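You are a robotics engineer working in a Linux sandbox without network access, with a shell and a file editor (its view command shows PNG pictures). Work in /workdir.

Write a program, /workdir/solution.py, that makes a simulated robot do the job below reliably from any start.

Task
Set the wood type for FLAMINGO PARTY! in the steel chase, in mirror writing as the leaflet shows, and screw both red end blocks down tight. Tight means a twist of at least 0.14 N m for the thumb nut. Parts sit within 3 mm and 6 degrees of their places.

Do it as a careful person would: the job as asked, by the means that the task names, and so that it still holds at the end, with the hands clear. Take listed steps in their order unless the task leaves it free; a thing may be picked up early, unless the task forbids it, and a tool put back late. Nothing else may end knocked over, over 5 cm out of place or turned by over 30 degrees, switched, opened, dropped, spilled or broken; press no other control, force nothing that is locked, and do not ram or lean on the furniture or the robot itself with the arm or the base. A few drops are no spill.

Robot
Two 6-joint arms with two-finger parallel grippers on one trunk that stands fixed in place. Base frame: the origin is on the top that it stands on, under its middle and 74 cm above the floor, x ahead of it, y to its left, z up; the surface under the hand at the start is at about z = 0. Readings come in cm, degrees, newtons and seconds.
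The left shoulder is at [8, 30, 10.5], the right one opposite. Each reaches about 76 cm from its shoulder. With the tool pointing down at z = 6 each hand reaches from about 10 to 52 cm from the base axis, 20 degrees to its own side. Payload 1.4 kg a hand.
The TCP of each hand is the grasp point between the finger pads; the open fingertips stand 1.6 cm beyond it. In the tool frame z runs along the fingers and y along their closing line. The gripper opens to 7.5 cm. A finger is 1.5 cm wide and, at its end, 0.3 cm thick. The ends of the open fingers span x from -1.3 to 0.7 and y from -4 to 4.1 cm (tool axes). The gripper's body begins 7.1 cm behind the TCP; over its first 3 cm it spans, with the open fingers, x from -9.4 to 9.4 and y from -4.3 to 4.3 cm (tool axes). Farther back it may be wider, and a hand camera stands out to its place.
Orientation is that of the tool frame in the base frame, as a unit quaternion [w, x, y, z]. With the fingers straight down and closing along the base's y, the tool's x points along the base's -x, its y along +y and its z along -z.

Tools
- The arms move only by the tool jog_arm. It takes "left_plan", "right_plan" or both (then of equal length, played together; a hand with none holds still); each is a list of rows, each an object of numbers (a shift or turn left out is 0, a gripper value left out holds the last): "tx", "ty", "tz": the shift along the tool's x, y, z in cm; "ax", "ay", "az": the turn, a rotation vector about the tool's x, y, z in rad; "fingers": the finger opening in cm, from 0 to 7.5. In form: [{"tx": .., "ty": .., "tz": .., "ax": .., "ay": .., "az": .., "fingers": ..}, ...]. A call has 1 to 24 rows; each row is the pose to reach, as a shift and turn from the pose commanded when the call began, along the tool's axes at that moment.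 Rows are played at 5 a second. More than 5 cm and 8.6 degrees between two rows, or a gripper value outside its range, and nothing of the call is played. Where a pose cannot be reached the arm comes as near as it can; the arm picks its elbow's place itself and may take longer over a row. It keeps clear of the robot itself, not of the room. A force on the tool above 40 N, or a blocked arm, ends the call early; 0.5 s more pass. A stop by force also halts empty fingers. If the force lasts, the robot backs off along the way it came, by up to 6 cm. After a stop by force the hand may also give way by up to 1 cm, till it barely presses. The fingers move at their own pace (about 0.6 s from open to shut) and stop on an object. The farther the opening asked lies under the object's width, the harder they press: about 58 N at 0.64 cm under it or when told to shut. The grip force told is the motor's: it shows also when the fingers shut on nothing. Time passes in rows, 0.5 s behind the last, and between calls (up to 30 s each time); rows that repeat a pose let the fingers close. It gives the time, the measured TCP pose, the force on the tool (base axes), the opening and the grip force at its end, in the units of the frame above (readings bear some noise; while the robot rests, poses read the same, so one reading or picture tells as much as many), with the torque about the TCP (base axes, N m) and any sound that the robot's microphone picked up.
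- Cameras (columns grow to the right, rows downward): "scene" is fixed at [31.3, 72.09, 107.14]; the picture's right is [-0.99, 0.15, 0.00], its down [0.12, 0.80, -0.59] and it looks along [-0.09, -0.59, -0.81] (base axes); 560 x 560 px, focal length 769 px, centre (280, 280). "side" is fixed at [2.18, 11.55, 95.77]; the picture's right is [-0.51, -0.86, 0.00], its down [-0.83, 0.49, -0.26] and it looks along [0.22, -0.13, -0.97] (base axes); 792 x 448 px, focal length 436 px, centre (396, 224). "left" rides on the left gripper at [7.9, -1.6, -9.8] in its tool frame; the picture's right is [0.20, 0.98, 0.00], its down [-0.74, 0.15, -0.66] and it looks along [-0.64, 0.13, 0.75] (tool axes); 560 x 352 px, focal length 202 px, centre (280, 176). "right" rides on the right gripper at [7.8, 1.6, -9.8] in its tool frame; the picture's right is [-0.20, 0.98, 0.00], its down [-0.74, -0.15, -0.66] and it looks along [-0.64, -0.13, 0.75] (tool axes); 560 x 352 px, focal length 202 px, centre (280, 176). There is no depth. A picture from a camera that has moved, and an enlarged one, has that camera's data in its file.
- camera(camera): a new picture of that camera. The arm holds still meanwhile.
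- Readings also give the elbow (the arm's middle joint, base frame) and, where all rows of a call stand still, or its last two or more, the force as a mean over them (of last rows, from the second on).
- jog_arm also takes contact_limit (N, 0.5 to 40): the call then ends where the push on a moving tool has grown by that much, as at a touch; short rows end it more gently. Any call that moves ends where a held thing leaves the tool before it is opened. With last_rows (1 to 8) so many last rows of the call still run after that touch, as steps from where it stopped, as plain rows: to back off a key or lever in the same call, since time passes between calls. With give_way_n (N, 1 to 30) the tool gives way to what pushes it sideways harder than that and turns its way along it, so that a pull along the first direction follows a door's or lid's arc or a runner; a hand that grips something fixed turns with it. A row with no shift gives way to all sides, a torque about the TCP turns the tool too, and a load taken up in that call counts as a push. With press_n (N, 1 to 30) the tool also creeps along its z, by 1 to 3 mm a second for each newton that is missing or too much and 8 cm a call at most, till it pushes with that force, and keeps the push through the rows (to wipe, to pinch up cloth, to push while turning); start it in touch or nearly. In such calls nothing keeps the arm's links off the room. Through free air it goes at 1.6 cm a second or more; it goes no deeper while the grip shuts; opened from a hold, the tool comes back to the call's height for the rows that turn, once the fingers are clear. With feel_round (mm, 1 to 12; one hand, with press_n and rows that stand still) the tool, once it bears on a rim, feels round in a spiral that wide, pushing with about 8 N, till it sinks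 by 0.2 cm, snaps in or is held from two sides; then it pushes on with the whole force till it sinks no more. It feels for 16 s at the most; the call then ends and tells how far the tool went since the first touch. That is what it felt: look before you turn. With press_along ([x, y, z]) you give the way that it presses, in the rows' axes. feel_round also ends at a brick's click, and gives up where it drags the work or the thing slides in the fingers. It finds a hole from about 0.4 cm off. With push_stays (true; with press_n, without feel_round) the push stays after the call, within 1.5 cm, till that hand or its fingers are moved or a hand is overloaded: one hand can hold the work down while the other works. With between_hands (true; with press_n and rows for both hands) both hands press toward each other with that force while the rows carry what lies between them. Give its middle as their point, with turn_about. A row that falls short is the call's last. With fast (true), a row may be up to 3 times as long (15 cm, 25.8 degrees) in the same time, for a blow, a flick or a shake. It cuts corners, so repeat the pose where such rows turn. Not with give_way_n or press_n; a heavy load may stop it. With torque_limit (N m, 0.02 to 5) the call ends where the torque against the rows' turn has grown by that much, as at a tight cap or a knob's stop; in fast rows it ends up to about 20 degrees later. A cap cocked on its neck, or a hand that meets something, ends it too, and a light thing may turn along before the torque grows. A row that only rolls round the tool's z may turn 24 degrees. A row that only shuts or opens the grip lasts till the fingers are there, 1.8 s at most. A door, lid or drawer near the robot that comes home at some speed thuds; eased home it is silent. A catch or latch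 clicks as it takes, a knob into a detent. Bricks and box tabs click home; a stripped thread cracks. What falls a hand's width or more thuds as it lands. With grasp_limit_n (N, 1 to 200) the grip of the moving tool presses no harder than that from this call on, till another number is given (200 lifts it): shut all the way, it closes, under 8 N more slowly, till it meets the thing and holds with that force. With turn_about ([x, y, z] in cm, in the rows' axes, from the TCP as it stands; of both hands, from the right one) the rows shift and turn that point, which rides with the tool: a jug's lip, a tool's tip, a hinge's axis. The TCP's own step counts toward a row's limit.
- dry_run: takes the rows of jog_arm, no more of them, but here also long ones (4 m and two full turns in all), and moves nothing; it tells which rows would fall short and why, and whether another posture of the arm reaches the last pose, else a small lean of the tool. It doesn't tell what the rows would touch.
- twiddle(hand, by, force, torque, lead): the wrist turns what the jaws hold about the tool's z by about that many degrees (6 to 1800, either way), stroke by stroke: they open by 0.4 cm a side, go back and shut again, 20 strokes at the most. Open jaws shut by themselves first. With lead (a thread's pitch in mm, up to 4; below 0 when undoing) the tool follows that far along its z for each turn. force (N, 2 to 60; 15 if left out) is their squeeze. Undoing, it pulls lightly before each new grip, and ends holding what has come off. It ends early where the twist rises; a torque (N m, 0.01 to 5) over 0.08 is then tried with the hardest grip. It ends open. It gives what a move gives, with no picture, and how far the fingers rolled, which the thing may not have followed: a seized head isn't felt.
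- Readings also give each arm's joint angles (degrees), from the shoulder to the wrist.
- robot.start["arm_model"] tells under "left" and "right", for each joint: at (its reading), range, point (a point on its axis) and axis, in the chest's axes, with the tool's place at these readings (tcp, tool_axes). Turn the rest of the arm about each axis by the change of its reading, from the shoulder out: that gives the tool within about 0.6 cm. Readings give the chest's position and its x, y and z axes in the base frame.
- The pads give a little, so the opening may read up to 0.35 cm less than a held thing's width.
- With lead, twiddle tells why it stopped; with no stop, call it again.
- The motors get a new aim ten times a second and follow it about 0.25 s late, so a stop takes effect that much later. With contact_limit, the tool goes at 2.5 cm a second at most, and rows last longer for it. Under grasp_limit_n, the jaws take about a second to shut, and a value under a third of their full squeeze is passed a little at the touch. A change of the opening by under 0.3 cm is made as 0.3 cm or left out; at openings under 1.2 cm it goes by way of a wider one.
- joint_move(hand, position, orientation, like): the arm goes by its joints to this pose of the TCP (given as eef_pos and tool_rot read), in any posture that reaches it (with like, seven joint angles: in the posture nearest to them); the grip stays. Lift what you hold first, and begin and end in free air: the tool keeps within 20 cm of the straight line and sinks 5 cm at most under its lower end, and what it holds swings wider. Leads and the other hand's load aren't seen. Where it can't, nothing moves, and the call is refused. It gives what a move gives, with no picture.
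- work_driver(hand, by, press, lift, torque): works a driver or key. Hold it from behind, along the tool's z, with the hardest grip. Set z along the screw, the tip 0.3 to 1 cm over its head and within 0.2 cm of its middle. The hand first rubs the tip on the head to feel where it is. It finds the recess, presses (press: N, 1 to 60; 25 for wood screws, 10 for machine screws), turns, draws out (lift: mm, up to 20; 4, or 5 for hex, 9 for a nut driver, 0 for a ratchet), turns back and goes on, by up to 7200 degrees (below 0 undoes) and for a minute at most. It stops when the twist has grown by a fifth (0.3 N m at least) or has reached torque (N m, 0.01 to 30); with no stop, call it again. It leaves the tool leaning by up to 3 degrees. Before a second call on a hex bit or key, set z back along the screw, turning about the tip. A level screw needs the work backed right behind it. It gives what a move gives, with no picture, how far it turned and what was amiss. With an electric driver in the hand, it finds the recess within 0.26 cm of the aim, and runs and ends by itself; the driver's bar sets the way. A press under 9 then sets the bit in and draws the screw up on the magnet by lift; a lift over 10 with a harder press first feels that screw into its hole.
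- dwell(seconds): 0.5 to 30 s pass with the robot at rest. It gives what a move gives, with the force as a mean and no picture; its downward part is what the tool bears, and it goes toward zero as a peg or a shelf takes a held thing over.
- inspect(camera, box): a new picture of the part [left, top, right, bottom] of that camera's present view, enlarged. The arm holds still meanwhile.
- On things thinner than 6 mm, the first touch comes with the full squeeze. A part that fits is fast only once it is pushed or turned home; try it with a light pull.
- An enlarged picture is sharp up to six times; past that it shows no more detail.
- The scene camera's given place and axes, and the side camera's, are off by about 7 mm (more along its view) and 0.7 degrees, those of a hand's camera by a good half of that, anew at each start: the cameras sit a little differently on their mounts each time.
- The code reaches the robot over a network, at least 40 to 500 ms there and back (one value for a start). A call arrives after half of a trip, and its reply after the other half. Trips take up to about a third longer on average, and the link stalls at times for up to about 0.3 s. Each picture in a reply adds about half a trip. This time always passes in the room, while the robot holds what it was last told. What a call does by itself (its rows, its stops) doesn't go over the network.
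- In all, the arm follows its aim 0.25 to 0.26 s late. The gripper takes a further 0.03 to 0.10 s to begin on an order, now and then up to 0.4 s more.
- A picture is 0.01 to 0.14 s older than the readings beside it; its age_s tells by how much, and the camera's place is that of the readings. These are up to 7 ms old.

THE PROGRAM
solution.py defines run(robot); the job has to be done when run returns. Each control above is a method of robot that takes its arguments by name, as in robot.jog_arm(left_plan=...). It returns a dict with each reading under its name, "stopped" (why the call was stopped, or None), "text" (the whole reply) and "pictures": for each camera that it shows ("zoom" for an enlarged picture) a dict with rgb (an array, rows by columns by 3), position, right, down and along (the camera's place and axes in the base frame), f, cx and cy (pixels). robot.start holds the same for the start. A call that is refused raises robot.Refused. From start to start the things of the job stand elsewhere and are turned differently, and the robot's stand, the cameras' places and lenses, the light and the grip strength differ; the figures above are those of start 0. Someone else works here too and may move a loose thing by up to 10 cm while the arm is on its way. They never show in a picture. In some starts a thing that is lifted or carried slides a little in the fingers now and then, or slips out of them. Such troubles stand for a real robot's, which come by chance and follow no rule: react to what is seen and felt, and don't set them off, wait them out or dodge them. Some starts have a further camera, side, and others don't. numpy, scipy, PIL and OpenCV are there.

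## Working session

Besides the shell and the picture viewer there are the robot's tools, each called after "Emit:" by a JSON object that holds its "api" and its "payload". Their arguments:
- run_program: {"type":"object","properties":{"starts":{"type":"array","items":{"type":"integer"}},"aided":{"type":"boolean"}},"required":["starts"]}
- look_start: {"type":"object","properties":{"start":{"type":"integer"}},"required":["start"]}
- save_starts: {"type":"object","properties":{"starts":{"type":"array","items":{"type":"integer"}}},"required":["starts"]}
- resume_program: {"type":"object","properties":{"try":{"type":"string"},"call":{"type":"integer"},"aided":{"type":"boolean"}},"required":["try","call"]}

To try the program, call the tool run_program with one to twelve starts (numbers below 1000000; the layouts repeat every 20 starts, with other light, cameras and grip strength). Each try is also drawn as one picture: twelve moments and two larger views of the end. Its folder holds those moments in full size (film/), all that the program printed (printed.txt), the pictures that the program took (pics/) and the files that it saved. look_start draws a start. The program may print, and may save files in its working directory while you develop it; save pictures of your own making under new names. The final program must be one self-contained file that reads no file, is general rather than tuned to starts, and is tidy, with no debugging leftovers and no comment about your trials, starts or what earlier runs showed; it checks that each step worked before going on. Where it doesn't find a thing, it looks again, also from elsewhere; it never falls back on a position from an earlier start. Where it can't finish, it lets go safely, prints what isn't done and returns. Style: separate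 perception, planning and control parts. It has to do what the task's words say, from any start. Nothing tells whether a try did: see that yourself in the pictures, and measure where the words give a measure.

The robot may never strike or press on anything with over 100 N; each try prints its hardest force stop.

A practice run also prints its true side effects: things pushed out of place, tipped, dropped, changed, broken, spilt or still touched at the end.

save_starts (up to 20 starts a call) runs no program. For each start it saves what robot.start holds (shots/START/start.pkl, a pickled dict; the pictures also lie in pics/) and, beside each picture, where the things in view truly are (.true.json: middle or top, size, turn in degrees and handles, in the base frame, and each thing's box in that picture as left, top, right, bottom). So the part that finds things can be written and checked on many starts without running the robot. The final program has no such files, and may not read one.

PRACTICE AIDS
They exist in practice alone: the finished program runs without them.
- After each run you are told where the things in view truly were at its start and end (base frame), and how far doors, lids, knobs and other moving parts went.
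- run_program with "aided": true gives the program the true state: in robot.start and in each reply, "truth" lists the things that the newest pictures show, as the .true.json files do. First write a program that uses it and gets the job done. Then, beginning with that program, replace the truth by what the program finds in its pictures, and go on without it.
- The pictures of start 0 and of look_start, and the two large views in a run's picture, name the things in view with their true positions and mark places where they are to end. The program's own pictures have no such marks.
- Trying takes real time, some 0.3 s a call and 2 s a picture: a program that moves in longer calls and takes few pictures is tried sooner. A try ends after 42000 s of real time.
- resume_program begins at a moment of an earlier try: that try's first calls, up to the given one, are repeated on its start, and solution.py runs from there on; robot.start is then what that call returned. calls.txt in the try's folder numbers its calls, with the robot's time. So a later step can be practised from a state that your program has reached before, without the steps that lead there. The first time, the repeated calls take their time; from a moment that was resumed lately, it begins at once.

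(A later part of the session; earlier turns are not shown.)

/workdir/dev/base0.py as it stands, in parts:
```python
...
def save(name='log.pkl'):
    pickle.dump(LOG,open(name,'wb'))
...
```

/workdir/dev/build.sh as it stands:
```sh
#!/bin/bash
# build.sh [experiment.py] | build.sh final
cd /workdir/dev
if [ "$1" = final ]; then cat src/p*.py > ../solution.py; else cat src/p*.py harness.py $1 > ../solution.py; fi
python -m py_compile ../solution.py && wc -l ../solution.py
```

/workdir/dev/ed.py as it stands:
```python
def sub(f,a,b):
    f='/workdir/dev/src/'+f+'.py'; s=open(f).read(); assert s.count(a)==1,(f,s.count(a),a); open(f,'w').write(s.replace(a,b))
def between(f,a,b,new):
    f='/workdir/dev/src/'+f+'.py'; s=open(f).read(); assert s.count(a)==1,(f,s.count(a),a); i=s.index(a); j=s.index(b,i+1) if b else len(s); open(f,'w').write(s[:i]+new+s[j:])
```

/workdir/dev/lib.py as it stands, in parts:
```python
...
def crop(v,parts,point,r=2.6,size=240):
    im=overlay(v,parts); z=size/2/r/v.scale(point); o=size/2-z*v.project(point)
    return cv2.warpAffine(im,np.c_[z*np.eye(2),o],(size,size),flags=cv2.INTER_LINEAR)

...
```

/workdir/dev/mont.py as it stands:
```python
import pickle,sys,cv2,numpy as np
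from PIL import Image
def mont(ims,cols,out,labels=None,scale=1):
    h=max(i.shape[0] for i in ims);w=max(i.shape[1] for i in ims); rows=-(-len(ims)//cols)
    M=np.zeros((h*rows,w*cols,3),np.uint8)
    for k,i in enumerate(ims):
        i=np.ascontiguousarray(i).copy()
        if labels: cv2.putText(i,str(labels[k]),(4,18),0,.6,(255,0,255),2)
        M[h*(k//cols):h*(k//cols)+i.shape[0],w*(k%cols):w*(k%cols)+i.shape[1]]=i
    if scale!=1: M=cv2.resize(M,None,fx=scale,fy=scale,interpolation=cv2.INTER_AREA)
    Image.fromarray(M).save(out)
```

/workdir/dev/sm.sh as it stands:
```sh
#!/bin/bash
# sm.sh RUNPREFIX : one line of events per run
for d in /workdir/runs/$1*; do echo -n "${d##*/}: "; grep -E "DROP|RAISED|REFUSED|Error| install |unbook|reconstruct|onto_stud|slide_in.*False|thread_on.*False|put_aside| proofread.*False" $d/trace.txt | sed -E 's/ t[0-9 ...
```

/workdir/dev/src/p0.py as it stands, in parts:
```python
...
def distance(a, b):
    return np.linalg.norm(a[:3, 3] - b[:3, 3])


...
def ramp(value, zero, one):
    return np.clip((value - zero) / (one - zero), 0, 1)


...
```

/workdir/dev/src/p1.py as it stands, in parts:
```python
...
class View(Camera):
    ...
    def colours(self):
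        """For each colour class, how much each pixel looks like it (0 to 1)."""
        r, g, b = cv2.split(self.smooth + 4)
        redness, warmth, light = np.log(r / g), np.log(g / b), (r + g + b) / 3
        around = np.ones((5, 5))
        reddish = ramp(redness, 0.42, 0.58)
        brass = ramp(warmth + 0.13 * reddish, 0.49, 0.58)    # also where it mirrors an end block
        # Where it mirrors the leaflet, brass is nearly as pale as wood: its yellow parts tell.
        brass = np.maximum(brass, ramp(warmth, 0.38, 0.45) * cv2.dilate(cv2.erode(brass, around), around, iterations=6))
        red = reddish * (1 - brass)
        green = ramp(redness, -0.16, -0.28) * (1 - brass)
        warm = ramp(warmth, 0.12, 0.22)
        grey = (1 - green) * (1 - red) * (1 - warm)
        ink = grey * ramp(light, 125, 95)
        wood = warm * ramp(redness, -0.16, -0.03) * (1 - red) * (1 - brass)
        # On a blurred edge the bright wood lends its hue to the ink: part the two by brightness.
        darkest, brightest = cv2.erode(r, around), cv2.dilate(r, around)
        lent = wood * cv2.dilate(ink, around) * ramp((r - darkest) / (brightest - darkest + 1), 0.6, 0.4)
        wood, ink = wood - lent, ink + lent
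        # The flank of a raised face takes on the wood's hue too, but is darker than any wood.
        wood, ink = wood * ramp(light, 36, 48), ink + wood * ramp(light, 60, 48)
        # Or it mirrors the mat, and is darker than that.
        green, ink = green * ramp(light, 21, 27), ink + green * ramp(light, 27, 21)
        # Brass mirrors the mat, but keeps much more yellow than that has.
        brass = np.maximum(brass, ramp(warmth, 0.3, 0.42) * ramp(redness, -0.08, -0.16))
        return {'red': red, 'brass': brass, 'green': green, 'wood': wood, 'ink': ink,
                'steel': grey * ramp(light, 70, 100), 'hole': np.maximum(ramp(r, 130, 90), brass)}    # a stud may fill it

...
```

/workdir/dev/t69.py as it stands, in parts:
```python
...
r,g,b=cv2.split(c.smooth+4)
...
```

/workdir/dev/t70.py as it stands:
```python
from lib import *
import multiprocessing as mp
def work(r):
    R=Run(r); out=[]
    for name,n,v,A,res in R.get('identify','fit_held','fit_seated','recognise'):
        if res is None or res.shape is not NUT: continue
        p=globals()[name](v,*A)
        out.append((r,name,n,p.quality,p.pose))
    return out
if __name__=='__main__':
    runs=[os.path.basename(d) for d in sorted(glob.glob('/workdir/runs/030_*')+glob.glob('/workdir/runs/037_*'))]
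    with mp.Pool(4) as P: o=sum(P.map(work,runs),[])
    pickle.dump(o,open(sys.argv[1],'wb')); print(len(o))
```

```bash
cd /workdir/dev; python - <<'E'
from ed import *
sub('p1',"""        brass = np.maximum(brass, ramp(warmth, 0.38, 0.45) * cv2.dilate(cv2.erode(brass, around), around, iterations=6))
""","""        bright, yellow = ramp(light, 140, 165), cv2.dilate(cv2.erode(brass, around), around, iterations=6)
        brass = np.maximum(brass, ramp(warmth + 0.07 * bright, 0.38, 0.45) * yellow)
        # A glint on it is white.
        brass = np.maximum(brass, bright * cv2.morphologyEx(brass, cv2.MORPH_CLOSE, around, iterations=8))
""")
E
python t70.py /tmp/b.pkl; python t69.py | head -9; python - <<'E'
from lib import *
a=pickle.load(open('/tmp/a.pkl','rb')); b=pickle.load(open('/tmp/b.pkl','rb'))
d=np.array([y[3]-x[3] for x,y in zip(a,b)]); print(d.mean(),d.min(),d.max())
for x,y in zip(a,b):
    if abs(x[3]-y[3])>.04 or distance(x[4],y[4])>.08: print(x[:3],round(x[3],2),round(y[3],2),y[4][:3,3]-x[4][:3,3])
E
```

```text
266
[[ 1.    0.02  0.   36.4 ]
 [-0.02  1.    0.   -4.4 ]
 [ 0.    0.    1.    0.6 ]
 [ 0.    0.    0.    1.  ]]
True [ -4.74 -10.88  16.27]
[14.75 -3.    0.7 ] thumb nut q0.88 e1.8 [14.93 -2.76  0.06] yaw 0.7 tilt 36.7 True [15.23 -2.75  0.46] 36.53360089484683
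True [-3.21 -5.77 19.2 ]
[15.   -2.75  0.7 ] thumb nut q0.89 e2.3 [15.27 -2.76 -0.18] yaw -2.6 tilt 32.8 True [15.54 -2.76  0.24] 45.068050640402724
True [-13.88 -15.46  21.41]
0.0062037325 -0.0032878518 0.28231835
('030_start29', 'recognise', 38) 0.66 0.85 [ 0.31  0.29 -0.31]
('030_start29', 'recognise', 743) 0.77 0.89 [ 0.79  0.39 -0.57]
('030_start31', 'recognise', 38) 0.57 0.85 [-0. -0.  0.]
('030_start31', 'recognise', 707) 0.91 0.96 [0. 0. 0.]
('030_start31', 'identify', 711) 0.92 0.97 [0. 0. 0.]
('030_start31', 'fit_held', 721) 0.77 0.87 [ 0.01 -0.01 -0.  ]
('030_start38', 'recognise', 14) 0.84 0.92 [ 0.01 -0.01 -0.02]
('030_start38', 'identify', 686) 0.85 0.92 [ 0. -0. -0.]
```

View /tmp/v.png

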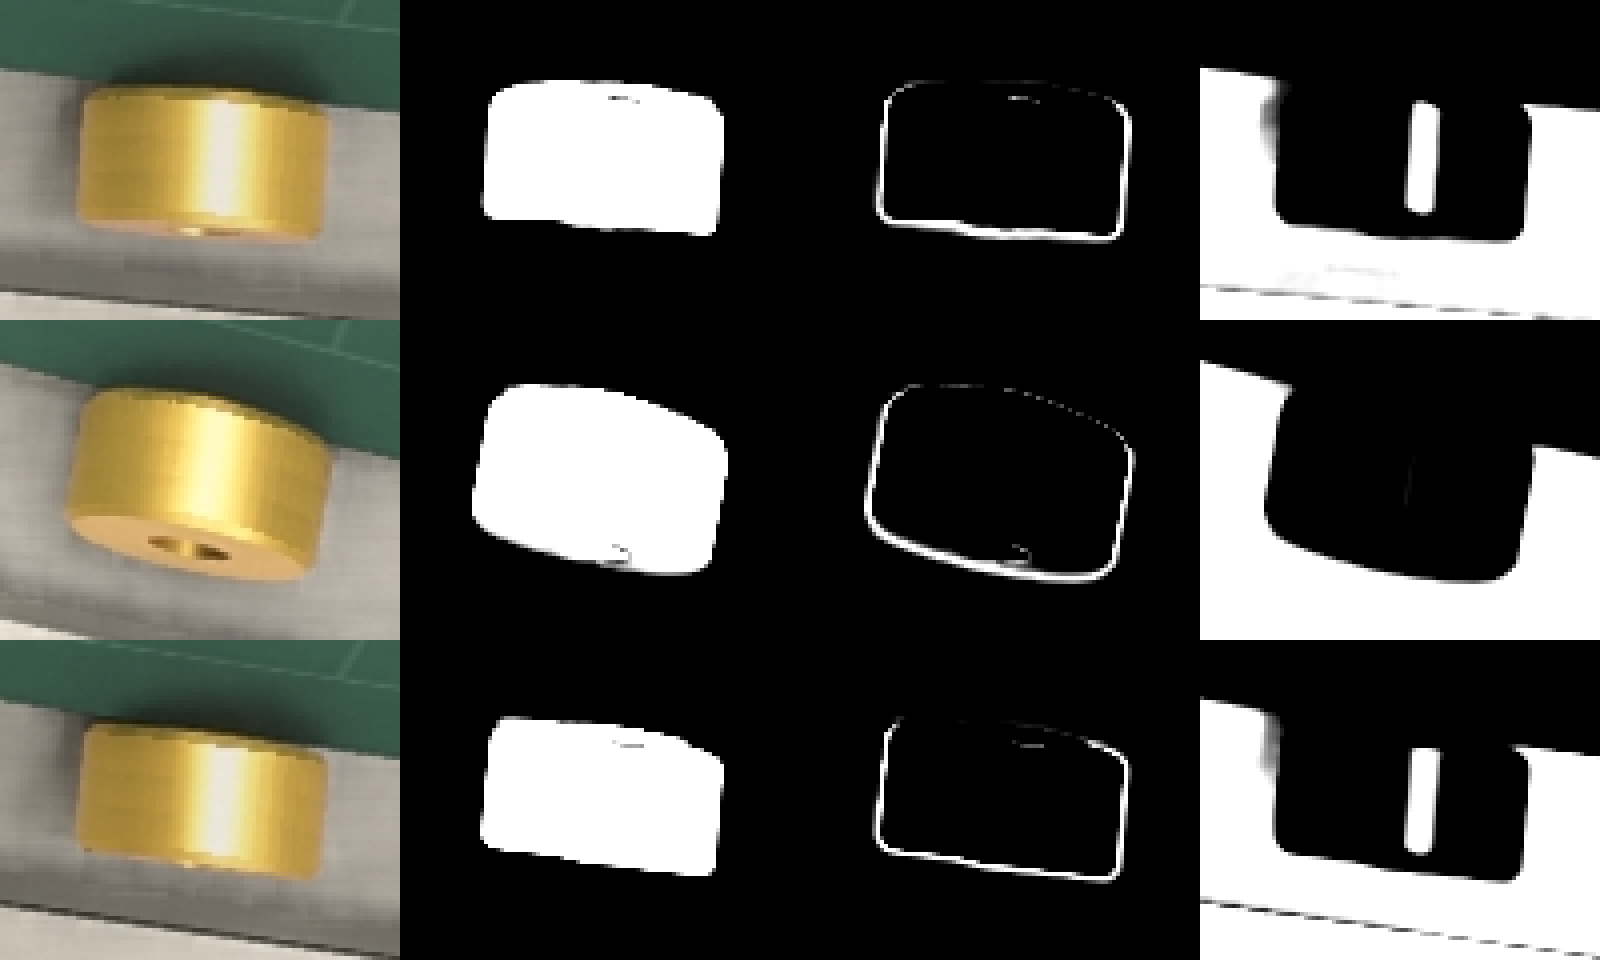

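```bash
cd /workdir/dev; ./build.sh e0.py; python - <<'E'
from PIL import Image
im=Image.new('RGB',(1200,400))
for i,n in enumerate(['00_0s','07_655s','11_1386s']):
    p=Image.open(f'/workdir/runs/038_start109/film/{n}.png'); print(p.size); w=p.size[0]
    im.paste(p.crop((int(w*.2),int(w*.3),int(w*.55),int(w*.65))).resize((400,400),Image.BICUBIC),(400*i,0))
im.save('/tmp/v.png')
E
```

```text
2669 ../solution.py
(640, 400)
(640, 400)
(640, 400)
```

View /tmp/v.png

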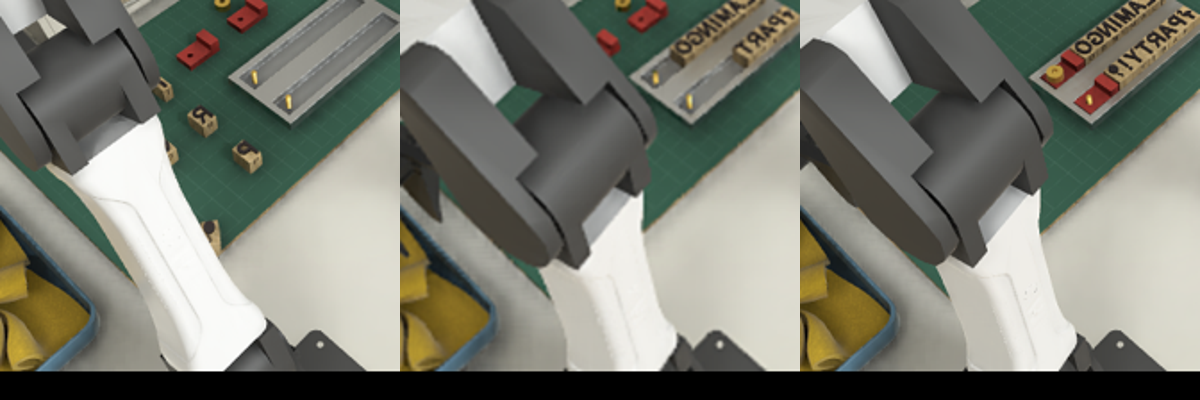

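Emit:
{"api": "run_program", "payload": {"starts": [109,110,111,112,113,114,115,116,117,118,119]}}

```text
start 109: the program ran to its end; ended at 1627 s after 875 calls; force stops 0; side effects: none; picture: runs/039_start109/film.png
truly, at the start (base frame, cm): type chase middle [31.2, -4.3, 1.7], turned -90.0 degrees; letter block middle [26.7, -26.6, 1.8], turned -90.0 degrees; letter block middle [33.7, -21.0, 1.8], turned -90.0 degrees; letter block middle [40.7, 17.6, 1.8], turned -90.0 degrees; letter block middle [33.7, -26.6, 1.8], turned -90.0 degrees; letter block middle [40.7, 12.0, 1.8], turned -90.0 degrees; letter block middle [33.7, -32.2, 1.8], turned -90.0 degrees; letter block middle [40.7, -26.6, 1.8], turned -90.0 degrees; letter block middle [33.7, 17.6, 1.8], turned -90.0 degrees; flamingo block middle [33.7, 23.2, 1.8], turned -90.0 degrees; letter block middle [26.7, 12.0, 1.8], turned -90.0 degrees; letter block middle [16.7, -33.9, 1.2], turned -78.0 degrees; letter block middle [33.7, 12.0, 1.8], turned -90.0 degrees; letter block middle [26.7, -21.0, 1.8], turned -90.0 degrees; letter block middle [26.7, 23.2, 1.8], turned -90.0 degrees; exclamation block middle [40.7, -21.0, 1.8], turned -90.0 degrees
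truly, at the end (base frame, cm): type chase middle [31.1, -4.3, 1.7], turned -90.0 degrees; letter block middle [33.8, -12.9, 2.2], turned -90.0 degrees; letter block middle [33.8, -11.4, 2.2], turned -90.0 degrees; letter block middle [33.8, -9.6, 2.2], turned -90.0 degrees; letter block middle [33.8, -7.6, 2.2], turned -90.0 degrees; letter block middle [33.8, -5.9, 2.2], turned -90.0 degrees; letter block middle [33.8, -4.4, 2.2], turned -90.0 degrees; letter block middle [33.8, -2.6, 2.2], turned -90.0 degrees; letter block middle [33.8, -0.6, 2.2], turned -91.0 degrees; flamingo block middle [28.4, -12.7, 2.2], turned -90.0 degrees; letter block middle [28.4, -10.8, 2.2], turned -90.0 degrees; letter block middle [28.4, -9.0, 2.2], turned -90.0 degrees; letter block middle [28.4, -7.0, 2.2], turned -90.0 degrees; letter block middle [28.4, -5.2, 2.2], turned -90.0 degrees; letter block middle [28.4, -3.4, 2.2], turned -90.0 degrees; exclamation block middle [28.4, -1.8, 2.2], turned -90.0 degrees
calls 875 t 1626.5 cpu 52

start 110: the program ran to its end; ended at 1308 s after 853 calls; force stops 0; side effects: none; picture: runs/039_start110/film.png
truly, at the start (base frame, cm): type chase middle [31.6, -4.5, 1.7], turned -89.0 degrees; letter block middle [27.3, -26.8, 1.8], turned -89.0 degrees; letter block middle [34.3, -21.2, 1.8], turned -89.0 degrees; letter block middle [40.9, 17.5, 1.8], turned -89.0 degrees; letter block middle [32.2, -26.3, 1.8], turned 101.0 degrees; letter block middle [48.4, 5.1, 1.8], turned 26.0 degrees; letter block middle [34.4, -32.4, 1.8], turned -89.0 degrees; letter block middle [41.3, -26.7, 1.8], turned -89.0 degrees; letter block middle [33.9, 17.4, 1.8], turned -89.0 degrees; flamingo block middle [33.8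, 23.0, 1.8], turned -89.0 degrees; letter block middle [26.9, 11.8, 1.8], turned -89.0 degrees; letter block middle [25.8, -34.9, 1.8], turned 9.0 degrees; letter block middle [33.9, 11.8, 1.8], turned -89.0 degrees; letter block middle [27.3, -21.2, 1.8], turned -89.0 degrees; letter block middle [26.8, 23.0, 1.8], turned -89.0 degrees; exclamation block middle [41.3, -21.1, 1.8], turned -89.0 degrees
truly, at the end (base frame, cm): type chase middle [31.5, -4.6, 1.7], turned -90.0 degrees; letter block middle [34.3, -13.1, 2.2], turned -90.0 degrees; letter block middle [34.3, -11.6, 2.2], turned -90.0 degrees; letter block middle [34.3, -9.8, 2.2], turned -90.0 degrees; letter block middle [34.2, -7.8, 2.2], turned -90.0 degrees; letter block middle [34.2, -6.1, 2.2], turned 90.0 degrees; letter block middle [34.2, -4.6, 2.2], turned -90.0 degrees; letter block middle [34.2, -2.8, 2.2], turned -90.0 degrees; letter block middle [34.2, -0.8, 2.2], turned -90.0 degrees; flamingo block middle [28.9, -12.9, 2.2], turned -90.0 degrees; letter block middle [28.9, -11.1, 2.2], turned -90.0 degrees; letter block middle [28.8, -9.2, 2.2], turned -90.0 degrees; letter block middle [28.8, -7.3, 2.2], turned -90.0 degrees; letter block middle [28.8, -5.5, 2.2], turned -90.0 degrees; letter block middle [28.8, -3.6, 2.2], turned -90.0 degrees; exclamation block middle [28.8, -2.1, 2.2], turned -90.0 degrees
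calls 853 t 1308.1 cpu 55

start 111: the program ran to its end; ended at 1208 s after 831 calls; force stops 0; side effects: none; picture: runs/039_start111/film.png
truly, at the start (base frame, cm): type chase middle [25.7, 6.1, 1.7], turned -93.0 degrees; letter block middle [20.2, -15.9, 1.8], turned -93.0 degrees; letter block middle [27.4, -10.6, 1.8], turned -93.0 degrees; letter block middle [36.3, 27.6, 1.8], turned -93.0 degrees; letter block middle [27.2, -16.2, 1.8], turned -93.0 degrees; letter block middle [43.1, 14.9, 1.8], turned 117.0 degrees; letter block middle [26.9, -21.8, 1.8], turned -93.0 degrees; letter block middle [34.2, -16.6, 1.8], turned -93.0 degrees; letter block middle [29.3, 27.9, 1.8], turned -93.0 degrees; flamingo block middle [29.5, 33.5, 1.8], turned -93.0 degrees; letter block middle [22.0, 22.6, 1.8], turned -93.0 degrees; letter block middle [21.7, -28.0, 1.5], turned -8.0 degrees; letter block middle [29.0, 22.3, 1.8], turned -93.0 degrees; letter block middle [20.5, -10.3, 1.8], turned -93.0 degrees; letter block middle [22.5, 33.8, 1.8], turned -93.0 degrees; exclamation block middle [34.4, -11.0, 1.8], turned -93.0 degrees
truly, at the end (base frame, cm): type chase middle [25.6, 6.1, 1.7], turned -93.0 degrees; letter block middle [27.9, -2.6, 2.2], turned -93.0 degrees; letter block middle [28.0, -1.0, 2.2], turned -93.0 degrees; letter block middle [28.0, 0.7, 2.2], turned -93.0 degrees; letter block middle [28.1, 2.8, 2.2], turned -93.0 degrees; letter block middle [28.3, 4.4, 2.2], turned 87.0 degrees; letter block middle [28.3, 5.9, 2.2], turned -93.0 degrees; letter block middle [28.4, 7.7, 2.2], turned -93.0 degrees; letter block middle [28.5, 9.7, 2.2], turned -93.0 degrees; flamingo block middle [22.6, -2.1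, 2.2], turned -93.0 degrees; letter block middle [22.7, -0.3, 2.2], turned -93.0 degrees; letter block middle [22.7, 1.6, 2.2], turned -93.0 degrees; letter block middle [22.8, 3.5, 2.2], turned -93.0 degrees; letter block middle [22.9, 5.4, 2.2], turned -92.0 degrees; letter block middle [23.0, 7.2, 2.2], turned -93.0 degrees; exclamation block middle [23.0, 8.7, 2.2], turned -93.0 degrees
calls 831 t 1208.0 cpu 49

start 112: the program ran to its end; ended at 1472 s after 886 calls; force stops 0; side effects: none; picture: runs/039_start112/film.png
truly, at the start (base frame, cm): type chase middle [30.8, -4.3, 1.7], turned -91.0 degrees; letter block middle [26.1, -26.6, 1.8], turned -91.0 degrees; letter block middle [33.1, -21.0, 1.8], turned -91.0 degrees; letter block middle [40.6, 17.5, 1.8], turned -91.0 degrees; letter block middle [33.1, -26.6, 1.8], turned -91.0 degrees; letter block middle [49.3, 4.7, 1.8], turned 153.0 degrees; letter block middle [33.0, -32.2, 1.8], turned -91.0 degrees; letter block middle [40.1, -26.7, 1.8], turned -91.0 degrees; letter block middle [33.6, 17.6, 1.8], turned -91.0 degrees; flamingo block middle [33.7, 23.2, 1.8], turned -91.0 degrees; letter block middle [26.5, 12.0, 1.8], turned -91.0 degrees; letter block middle [27.7, -35.3, 1.8], turned -128.0 degrees; letter block middle [33.5, 12.0, 1.8], turned -91.0 degrees; letter block middle [26.1, -21.0, 1.8], turned -91.0 degrees; letter block middle [26.7, 23.2, 1.8], turned -91.0 degrees; exclamation block middle [40.1, -21.1, 1.8], turned -91.0 degrees
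truly, at the end (base frame, cm): type chase middle [30.8, -4.3, 1.7], turned -91.0 degrees; letter block middle [33.3, -13.0, 2.2], turned -91.0 degrees; letter block middle [33.3, -11.4, 2.2], turned -91.0 degrees; letter block middle [28.0, -8.9, 2.2], turned -91.0 degrees; letter block middle [33.4, -7.6, 2.2], turned -91.0 degrees; letter block middle [33.4, -6.0, 2.2], turned 89.0 degrees; letter block middle [33.5, -4.5, 2.2], turned -91.0 degrees; letter block middle [33.5, -2.6, 2.2], turned -91.0 degrees; letter block middle [33.5, -0.6, 2.2], turned -91.0 degrees; flamingo block middle [27.9, -12.7, 2.2], turned -91.0 degrees; letter block middle [27.9, -10.8, 2.2], turned -91.0 degrees; letter block middle [33.4, -9.6, 2.2], turned -91.0 degrees; letter block middle [28.1, -7.0, 2.2], turned -91.0 degrees; letter block middle [28.0, -5.2, 2.2], turned -91.0 degrees; letter block middle [28.1, -3.3, 2.2], turned -91.0 degrees; exclamation block middle [28.1, -1.8, 2.2], turned -91.0 degrees
calls 886 t 1471.8 cpu 67

start 113: the program ran to its end; ended at 1102 s after 789 calls; force stops 0; side effects: none; picture: runs/039_start113/film.png
truly, at the start (base frame, cm): type chase middle [26.2, -9.3, 1.7], turned -90.0 degrees; letter block middle [21.7, -31.6, 1.8], turned -90.0 degrees; letter block middle [28.7, -26.0, 1.8], turned -90.0 degrees; letter block middle [35.7, 12.6, 1.8], turned -90.0 degrees; letter block middle [28.7, -31.6, 1.8], turned -90.0 degrees; letter block middle [43.0, 1.8, 1.8], turned 36.0 degrees; letter block middle [28.7, -37.2, 1.8], turned -90.0 degrees; letter block middle [35.7, -31.6, 1.8], turned -90.0 degrees; letter block middle [28.7, 12.6, 1.8], turned -90.0 degrees; flamingo block middle [28.7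, 18.2, 1.8], turned -90.0 degrees; letter block middle [21.7, 7.0, 1.8], turned -90.0 degrees; letter block middle [18.0, -48.6, 1.2], turned -4.0 degrees; letter block middle [28.7, 7.0, 1.8], turned -90.0 degrees; letter block middle [21.7, -26.0, 1.8], turned -90.0 degrees; letter block middle [21.7, 18.2, 1.8], turned -90.0 degrees; exclamation block middle [38.2, -24.8, 1.8], turned -152.0 degrees
truly, at the end (base frame, cm): type chase middle [26.0, -9.3, 1.7], turned -90.0 degrees; letter block middle [28.7, -17.9, 2.2], turned -90.0 degrees; letter block middle [28.7, -16.3, 2.2], turned -90.0 degrees; letter block middle [28.8, -14.6, 2.2], turned -90.0 degrees; letter block middle [28.7, -12.5, 2.2], turned -90.0 degrees; letter block middle [28.7, -10.9, 2.2], turned 90.0 degrees; letter block middle [28.7, -9.4, 2.2], turned -90.0 degrees; letter block middle [28.7, -7.6, 2.2], turned -90.0 degrees; letter block middle [28.8, -5.5, 2.2], turned -90.0 degrees; flamingo block middle [23.4, -17.7, 2.2], turned -90.0 degrees; letter block middle [23.4, -15.8, 2.2], turned -90.0 degrees; letter block middle [23.3, -14.0, 2.2], turned -90.0 degrees; letter block middle [23.3, -12.0, 2.2], turned -90.0 degrees; letter block middle [23.4, -10.2, 2.2], turned -90.0 degrees; letter block middle [23.3, -8.4, 2.2], turned -90.0 degrees; exclamation block middle [23.3, -6.8, 2.2], turned -90.0 degrees
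calls 789 t 1102.4 cpu 61

start 114: the program ran to its end; ended at 1471 s after 814 calls; force stops 0; side effects: none; picture: runs/039_start114/film.png
truly, at the start (base frame, cm): type chase middle [31.2, -4.3, 1.7], turned -90.0 degrees; letter block middle [26.7, -26.6, 1.8], turned -90.0 degrees; letter block middle [33.7, -21.0, 1.8], turned -90.0 degrees; letter block middle [40.7, 17.6, 1.8], turned -90.0 degrees; letter block middle [33.7, -26.6, 1.8], turned -90.0 degrees; letter block middle [47.7, 7.5, 1.8], turned 97.0 degrees; letter block middle [33.7, -32.2, 1.8], turned -90.0 degrees; letter block middle [40.7, -26.6, 1.8], turned -90.0 degrees; letter block middle [33.7, 17.6, 1.8], turned -90.0 degrees; flamingo block middle [33.7, 23.2, 1.8], turned -90.0 degrees; letter block middle [26.7, 12.0, 1.8], turned -90.0 degrees; letter block middle [16.1, -35.2, 1.2], turned -74.0 degrees; letter block middle [33.7, 12.0, 1.8], turned -90.0 degrees; letter block middle [26.7, -21.0, 1.8], turned -90.0 degrees; letter block middle [26.7, 23.2, 1.8], turned -90.0 degrees; exclamation block middle [40.7, -21.0, 1.8], turned -90.0 degrees
truly, at the end (base frame, cm): type chase middle [31.1, -4.4, 1.7], turned -90.0 degrees; letter block middle [33.7, -13.0, 2.2], turned -90.0 degrees; letter block middle [33.8, -11.4, 2.2], turned -90.0 degrees; letter block middle [33.8, -9.6, 2.2], turned -90.0 degrees; letter block middle [33.8, -7.6, 2.2], turned -90.0 degrees; letter block middle [33.8, -5.9, 2.2], turned 90.0 degrees; letter block middle [33.8, -4.5, 2.2], turned -90.0 degrees; letter block middle [33.8, -2.6, 2.2], turned -90.0 degrees; letter block middle [33.8, -0.6, 2.2], turned -90.0 degrees; flamingo block middle [28.4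, -12.7, 2.2], turned -90.0 degrees; letter block middle [28.4, -10.8, 2.2], turned -90.0 degrees; letter block middle [28.4, -9.0, 2.2], turned -90.0 degrees; letter block middle [28.4, -7.1, 2.2], turned -90.0 degrees; letter block middle [28.4, -5.2, 2.2], turned -90.0 degrees; letter block middle [28.4, -3.4, 2.2], turned -90.0 degrees; exclamation block middle [28.4, -1.8, 2.2], turned -90.0 degrees
calls 814 t 1470.3 cpu 49

start 115: the program ran to its end; ended at 1063 s after 768 calls; force stops 0; side effects: none; picture: runs/039_start115/film.png
truly, at the start (base frame, cm): type chase middle [26.2, -9.3, 1.7], turned -90.0 degrees; letter block middle [21.7, -31.6, 1.8], turned -90.0 degrees; letter block middle [28.7, -26.0, 1.8], turned -90.0 degrees; letter block middle [35.7, 12.6, 1.8], turned -90.0 degrees; letter block middle [25.9, -30.8, 1.8], turned 178.0 degrees; letter block middle [35.7, 7.0, 1.8], turned -90.0 degrees; letter block middle [28.7, -37.2, 1.8], turned -90.0 degrees; letter block middle [35.7, -31.6, 1.8], turned -90.0 degrees; letter block middle [28.7, 12.6, 1.8], turned -90.0 degrees; flamingo block middle [28.7, 18.2, 1.8], turned -90.0 degrees; letter block middle [21.7, 7.0, 1.8], turned -90.0 degrees; letter block middle [17.4, -43.5, 1.5], turned 149.0 degrees; letter block middle [28.7, 7.0, 1.8], turned -90.0 degrees; letter block middle [21.7, -26.0, 1.8], turned -90.0 degrees; letter block middle [21.7, 18.2, 1.8], turned -90.0 degrees; exclamation block middle [35.7, -26.0, 1.8], turned -90.0 degrees
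truly, at the end (base frame, cm): type chase middle [26.0, -9.4, 1.7], turned -90.0 degrees; letter block middle [28.7, -18.0, 2.2], turned -90.0 degrees; letter block middle [28.8, -16.4, 2.2], turned -90.0 degrees; letter block middle [23.4, -14.0, 2.2], turned -90.0 degrees; letter block middle [28.7, -12.6, 2.2], turned -90.0 degrees; letter block middle [28.7, -10.9, 2.2], turned -90.0 degrees; letter block middle [28.7, -9.5, 2.2], turned -90.0 degrees; letter block middle [28.7, -7.6, 2.2], turned -90.0 degrees; letter block middle [28.7, -5.6, 2.2], turned -90.0 degrees; flamingo block middle [23.4, -17.7, 2.2], turned -90.0 degrees; letter block middle [23.4, -15.9, 2.2], turned -90.0 degrees; letter block middle [28.8, -14.6, 2.2], turned -90.0 degrees; letter block middle [23.4, -12.1, 2.2], turned -90.0 degrees; letter block middle [23.3, -10.2, 2.2], turned -90.0 degrees; letter block middle [23.4, -8.4, 2.2], turned -90.0 degrees; exclamation block middle [23.3, -6.9, 2.2], turned -90.0 degrees
calls 768 t 1062.6 cpu 42

start 116: the program ran to its end; ended at 1143 s after 849 calls; force stops 0; side effects: none; picture: runs/039_start116/film.png
truly, at the start (base frame, cm): type chase middle [31.2, -4.3, 1.7], turned -90.0 degrees; letter block middle [26.7, -26.6, 1.8], turned -90.0 degrees; letter block middle [33.7, -21.0, 1.8], turned -90.0 degrees; letter block middle [40.7, 17.6, 1.8], turned -90.0 degrees; letter block middle [31.8, -26.3, 1.8], turned -149.0 degrees; letter block middle [40.7, 12.0, 1.8], turned -90.0 degrees; letter block middle [33.7, -32.2, 1.8], turned -90.0 degrees; letter block middle [40.7, -26.6, 1.8], turned -90.0 degrees; letter block middle [33.7, 17.6, 1.8], turned -90.0 degrees; flamingo block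 middle [33.7, 23.2, 1.8], turned -90.0 degrees; letter block middle [26.7, 12.0, 1.8], turned -90.0 degrees; letter block middle [16.0, -40.7, 1.2], turned -174.0 degrees; letter block middle [33.7, 12.0, 1.8], turned -90.0 degrees; letter block middle [26.7, -21.0, 1.8], turned -90.0 degrees; letter block middle [26.7, 23.2, 1.8], turned -90.0 degrees; exclamation block middle [40.7, -21.0, 1.8], turned -90.0 degrees
truly, at the end (base frame, cm): type chase middle [31.1, -4.3, 1.7], turned -90.0 degrees; letter block middle [33.8, -12.9, 2.2], turned -90.0 degrees; letter block middle [33.8, -11.4, 2.2], turned -90.0 degrees; letter block middle [33.8, -9.6, 2.2], turned -90.0 degrees; letter block middle [33.8, -7.6, 2.2], turned -90.0 degrees; letter block middle [33.8, -5.9, 2.2], turned -90.0 degrees; letter block middle [33.8, -4.4, 2.2], turned -90.0 degrees; letter block middle [33.8, -2.6, 2.2], turned -90.0 degrees; letter block middle [33.8, -0.6, 2.2], turned -90.0 degrees; flamingo block middle [28.4, -12.7, 2.2], turned -90.0 degrees; letter block middle [28.4, -10.8, 2.2], turned -90.0 degrees; letter block middle [28.4, -9.0, 2.2], turned -90.0 degrees; letter block middle [28.4, -7.0, 2.2], turned -90.0 degrees; letter block middle [28.4, -5.2, 2.2], turned -90.0 degrees; letter block middle [28.4, -3.3, 2.2], turned -90.0 degrees; exclamation block middle [28.4, -1.8, 2.2], turned -90.0 degrees
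calls 849 t 1142.7 cpu 44

start 117: the program ran to its end; ended at 1102 s after 803 calls; force stops 0; side effects: none; picture: runs/039_start117/film.png
truly, at the start (base frame, cm): type chase middle [31.2, -4.3, 1.7], turned -90.0 degrees; letter block middle [26.7, -26.6, 1.8], turned -90.0 degrees; letter block middle [33.7, -21.0, 1.8], turned -90.0 degrees; letter block middle [40.7, 17.6, 1.8], turned -90.0 degrees; letter block middle [33.7, -26.6, 1.8], turned -90.0 degrees; letter block middle [42.6, 12.2, 1.8], turned 50.0 degrees; letter block middle [33.7, -32.2, 1.8], turned -90.0 degrees; letter block middle [40.7, -26.6, 1.8], turned -90.0 degrees; letter block middle [33.7, 17.6, 1.8], turned -90.0 degrees; flamingo block middle [33.7, 23.2, 1.8], turned -90.0 degrees; letter block middle [26.7, 12.0, 1.8], turned -90.0 degrees; letter block middle [23.7, -31.2, 1.8], turned -125.0 degrees; letter block middle [33.7, 12.0, 1.8], turned -90.0 degrees; letter block middle [26.7, -21.0, 1.8], turned -90.0 degrees; letter block middle [26.7, 23.2, 1.8], turned -90.0 degrees; exclamation block middle [40.7, -21.0, 1.8], turned -90.0 degrees
truly, at the end (base frame, cm): type chase middle [31.1, -4.3, 1.7], turned -90.0 degrees; letter block middle [33.8, -12.9, 2.2], turned -90.0 degrees; letter block middle [33.8, -11.3, 2.2], turned -90.0 degrees; letter block middle [28.4, -9.0, 2.2], turned -90.0 degrees; letter block middle [33.8, -7.5, 2.2], turned -90.0 degrees; letter block middle [33.8, -5.9, 2.2], turned 90.0 degrees; letter block middle [33.8, -4.4, 2.2], turned -90.0 degrees; letter block middle [33.8, -2.6, 2.2], turned -90.0 degrees; letter block middle [33.8, -0.6, 2.2], turned -90.0 degrees; flamingo block middle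 [28.4, -12.7, 2.2], turned -90.0 degrees; letter block middle [28.4, -10.8, 2.2], turned -90.0 degrees; letter block middle [33.8, -9.6, 2.2], turned -90.0 degrees; letter block middle [28.4, -7.0, 2.2], turned -90.0 degrees; letter block middle [28.4, -5.2, 2.2], turned -90.0 degrees; letter block middle [28.4, -3.3, 2.2], turned -90.0 degrees; exclamation block middle [28.4, -1.8, 2.2], turned -90.0 degrees
calls 803 t 1101.8 cpu 43

start 118: the program ran to its end; ended at 1235 s after 847 calls; force stops 0; side effects: none; picture: runs/039_start118/film.png
truly, at the start (base frame, cm): type chase middle [31.2, -14.3, 1.7], turned -90.0 degrees; letter block middle [26.7, -36.6, 1.8], turned -90.0 degrees; letter block middle [33.7, -31.0, 1.8], turned -90.0 degrees; letter block middle [40.7, 7.6, 1.8], turned -90.0 degrees; letter block middle [31.2, -36.6, 1.8], turned -132.0 degrees; letter block middle [43.4, 1.4, 1.8], turned -58.0 degrees; letter block middle [33.7, -42.2, 1.8], turned -90.0 degrees; letter block middle [40.7, -36.6, 1.8], turned -90.0 degrees; letter block middle [33.7, 7.6, 1.8], turned -90.0 degrees; flamingo block middle [33.7, 13.2, 1.8], turned -90.0 degrees; letter block middle [26.7, 2.0, 1.8], turned -90.0 degrees; letter block middle [11.9, -43.3, 1.2], turned 177.0 degrees; letter block middle [33.7, 2.0, 1.8], turned -90.0 degrees; letter block middle [26.7, -31.0, 1.8], turned -90.0 degrees; letter block middle [26.7, 13.2, 1.8], turned -90.0 degrees; exclamation block middle [40.7, -31.0, 1.8], turned -90.0 degrees
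truly, at the end (base frame, cm): type chase middle [31.1, -14.3, 1.7], turned -90.0 degrees; letter block middle [33.8, -22.9, 2.2], turned -90.0 degrees; letter block middle [33.8, -21.4, 2.2], turned -90.0 degrees; letter block middle [33.8, -19.6, 2.2], turned -90.0 degrees; letter block middle [33.8, -17.6, 2.2], turned -90.0 degrees; letter block middle [33.8, -15.9, 2.2], turned -90.0 degrees; letter block middle [33.8, -14.4, 2.2], turned -90.0 degrees; letter block middle [33.8, -12.6, 2.2], turned -90.0 degrees; letter block middle [33.8, -10.6, 2.2], turned -90.0 degrees; flamingo block middle [28.4, -22.7, 2.2], turned -90.0 degrees; letter block middle [28.4, -20.8, 2.2], turned -90.0 degrees; letter block middle [28.4, -19.0, 2.2], turned -90.0 degrees; letter block middle [28.4, -17.0, 2.2], turned -90.0 degrees; letter block middle [28.4, -15.2, 2.2], turned -90.0 degrees; letter block middle [28.4, -13.4, 2.2], turned -90.0 degrees; exclamation block middle [28.4, -11.8, 2.2], turned -90.0 degrees
calls 847 t 1235.3 cpu 64

start 119: the program ran to its end; ended at 1197 s after 824 calls; force stops 0; side effects: none; picture: runs/039_start119/film.png
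truly, at the start (base frame, cm): type chase middle [31.3, 5.4, 1.7], turned -89.0 degrees; letter block middle [27.1, -17.0, 1.8], turned -89.0 degrees; letter block middle [34.0, -11.3, 1.8], turned -89.0 degrees; letter block middle [40.5, 27.4, 1.8], turned -89.0 degrees; letter block middle [34.1, -16.9, 1.8], turned -89.0 degrees; letter block middle [46.3, 16.9, 1.8], turned 165.0 degrees; letter block middle [34.1, -22.5, 1.8], turned -89.0 degrees; letter block middle [41.1, -16.8, 1.8], turned -89.0 degrees; letter block middle [33.5, 27.3, 1.8], turned -89.0 degrees; flamingo block middle [33.4, 32.9, 1.8], turned -89.0 degrees; letter block middle [26.6, 21.6, 1.8], turned -89.0 degrees; letter block middle [27.0, -27.8, 1.8], turned 117.0 degrees; letter block middle [33.6, 21.7, 1.8], turned -89.0 degrees; letter block middle [27.0, -11.4, 1.8], turned -89.0 degrees; letter block middle [26.4, 32.8, 1.8], turned -89.0 degrees; exclamation block middle [41.0, -11.2, 1.8], turned -89.0 degrees
truly, at the end (base frame, cm): type chase middle [31.2, 5.3, 1.7], turned -89.0 degrees; letter block middle [33.9, -3.2, 2.2], turned -89.0 degrees; letter block middle [33.9, -1.7, 2.2], turned -89.0 degrees; letter block middle [33.9, 0.1, 2.2], turned -90.0 degrees; letter block middle [33.9, 2.1, 2.2], turned -90.0 degrees; letter block middle [33.9, 3.8, 2.2], turned 90.0 degrees; letter block middle [33.9, 5.3, 2.2], turned -90.0 degrees; letter block middle [33.8, 7.1, 2.2], turned -90.0 degrees; letter block middle [33.9, 9.1, 2.2], turned -90.0 degrees; flamingo block middle [28.6, -3.1, 2.2], turned -89.0 degrees; letter block middle [28.6, -1.2, 2.2], turned -89.0 degrees; letter block middle [28.5, 0.7, 2.2], turned -89.0 degrees; letter block middle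 [28.5, 2.6, 2.2], turned -89.0 degrees; letter block middle [28.5, 4.4, 2.2], turned -89.0 degrees; letter block middle [28.5, 6.3, 2.2], turned -89.0 degrees; exclamation block middle [28.4, 7.8, 2.2], turned -90.0 degrees
calls 824 t 1197.3 cpu 51
```

```bash
cd /workdir/dev; W=130 ./sm.sh 039; python fin.py 039; python - <<'E'
from PIL import Image
a=Image.open('/workdir/runs/038_start109/pics/000_scene.png').crop((100,170,300,330)).resize((500,400),Image.BICUBIC)
b=Image.open('/workdir/runs/038_start109/pics/804_scene.png').crop((100,170,300,330)).resize((500,400),Image.BICUBIC)
im=Image.new('RGB',(1000,400)); im.paste(a,(0,0)); im.paste(b,(500,0)); im.save('/tmp/w.png')
E
```

```text
039_start109: [F,L,A,M,I,N,G,O,fl,P] #299 A regrasp aside [A,R,T,Y,!,ba,en,en] #549 fingers didnt get round thumb nut [th] #712 thumb nut regrasp aside #725 thumb nut needs another grasp [th] 
039_start110: [F,L,A,M] #144 ! was taken for I #168 I regrasp aside [I,N,G,O,fl,P] #327 A regrasp aside [A,R,T,Y,!] #461 balloon needs another grasp #477 R:balloon? q0.91 t21 [ba,en,en,th,th] 
039_start111: [F,L,A,M] #140 I isnt where it was [I,N,G,O,fl,P] #292 A regrasp aside [A,R,T,Y,!,ba,en,en,th] #664 thumb nut regrasp aside [th] 
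039_start112: [F,L,A,M] #144 ! was taken for I [I,N,G,O,fl,P,A,R,T,Y] #398 R:balloon? q0.89 t22 [!] #434 R:balloon? q0.90 t22 #444 balloon regrasp aside #468 left arm was stopped: stopped in row 6 left hand: held thing left tool; commanded pose is now measured one #493 R:balloon? q0.87 t26 [ba,en,en,th,th] 
039_start113: [F,L,A,M,I,N,G,O] #243 R:balloon? q0.92 t22 [fl,P,A,R,T,Y,!] #427 R:balloon? q0.91 t22 [ba,en,en,th,th] 
039_start114: [F,L,A,M,I,N,G,O,fl,P] #304 A regrasp aside [A,R,T,Y,!,ba,en,en,th,th] 
039_start115: [F,L,A,M,I,N,G,O,fl,P,A,R,T,Y,!,ba,en,en,th,th] 
039_start116: [F,L,A,M] #158 slide_in False [I,N,G,O,fl,P,A,R,T,Y,!,ba,en,en,th] #704 right arm was stopped: stopped in row 5 right hand: held thing left tool; commanded pose is now measured one [th] 
039_start117: [F,L,A,M,I,N,G,O,fl,P,A,R,T,Y,!,ba,en,en,th] #659 thumb nut needs another grasp [th] 
039_start118: [F,L,A,M,I,N,G,O] #233 flamingo regrasp aside [fl] #279 left arm was stopped: stopped in row 9 left hand: held thing left tool; commanded pose is now measured one #306 R:P? q0.87 t89 #315 P regrasp aside [P,A,R,T,Y,!,ba,en,en,th] #712 thumb nut regrasp aside [th] 
039_start119: [F,L,A,M,I,N,G,O,fl,P,A,R,T,Y,!,ba,en] #491 end block regrasp aside [en,th] #674 right arm was stopped: stopped in row 18 right hand: held thing left tool; commanded pose is now measured one [th] 
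039_start109 strokes 30 ['684:-0.04*', '693:-0.10*', '861:0.05*', '869:0.04*'] 579:1.91 585:1.90 613:1.69 645:1.52 672:1.34 688:1.25 697:1.30 752:1.90 757:1.91 788:1.67 822:1.50 851:1.33 865:1.27 873:1.31
039_start110 strokes 30 ['703:-0.12*', '714:-0.05*', '839:-0.07*', '847:-0.04*'] 608:1.89 634:1.70 663:1.54 690:1.34 707:1.27 718:1.27 750:1.89 776:1.67 803:1.51 829:1.34 843:1.28 851:1.28
039_start111 strokes 29 ['640:0.01*', '649:-0.12*', '814:-0.08*', '825:-0.08*'] 555:1.87 582:1.68 608:1.51 636:1.31 644:1.26 653:1.29 708:1.90 742:1.67 772:1.46 802:1.32 818:1.31 829:1.30
039_start112 strokes 29 ['734:-0.07*', '742:0.06*', '872:-0.07*', '880:-0.09*'] 636:1.91 641:1.90 671:1.71 702:1.52 730:1.37 738:1.31 746:1.30 771:1.90 776:1.90 802:1.71 833:1.52 861:1.39 876:1.30 884:1.31
039_start113 strokes 28 ['643:-0.04*', '652:-0.14*', '773:0.01*', '782:-0.12*'] 559:1.91 586:1.66 612:1.48 639:1.27 647:1.23 656:1.25 684:1.91 714:1.69 742:1.50 769:1.30 777:1.24 786:1.27
039_start114 strokes 30 ['661:-0.14*', '671:-0.12*', '799:-0.07*', '808:0.04*'] 562:1.89 567:1.91 594:1.67 622:1.52 648:1.32 665:1.26 675:1.30 703:1.91 708:1.89 734:1.65 761:1.48 788:1.36 803:1.26 812:1.28
039_start115 strokes 28 ['623:-0.06*', '632:0.00*', '753:-0.08*', '761:0.03*'] 530:1.92 559:1.66 591:1.48 619:1.26 627:1.25 636:1.30 662:1.92 694:1.69 721:1.50 749:1.31 757:1.25 765:1.25
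039_start116 strokes 30 ['681:-0.06*', '689:-0.06*', '833:-0.06*', '843:-0.07*'] 579:1.92 585:1.93 615:1.67 643:1.49 670:1.30 685:1.28 693:1.31 733:1.87 738:1.89 768:1.65 794:1.48 821:1.30 837:1.25 847:1.30
039_start117 strokes 30 ['639:-0.06*', '647:-0.09*', '789:-0.09*', '797:-0.05*'] 534:1.88 566:1.69 597:1.50 626:1.34 643:1.27 651:1.29 694:1.91 699:1.88 727:1.68 753:1.49 779:1.31 793:1.28 801:1.28
039_start118 strokes 28 ['684:-0.09*', '694:0.00*', '831:-0.10*', '840:-0.02*'] 594:1.89 622:1.69 652:1.52 680:1.30 688:1.27 698:1.28 746:1.88 775:1.69 801:1.50 827:1.31 835:1.27 844:1.30
039_start119 strokes 29 ['645:0.00*', '653:-0.06*', '807:-0.04*', '818:-0.13*'] 560:1.89 587:1.70 613:1.49 640:1.31 649:1.25 657:1.30 711:1.91 717:1.88 744:1.69 770:1.47 797:1.29 811:1.30 822:1.30
```

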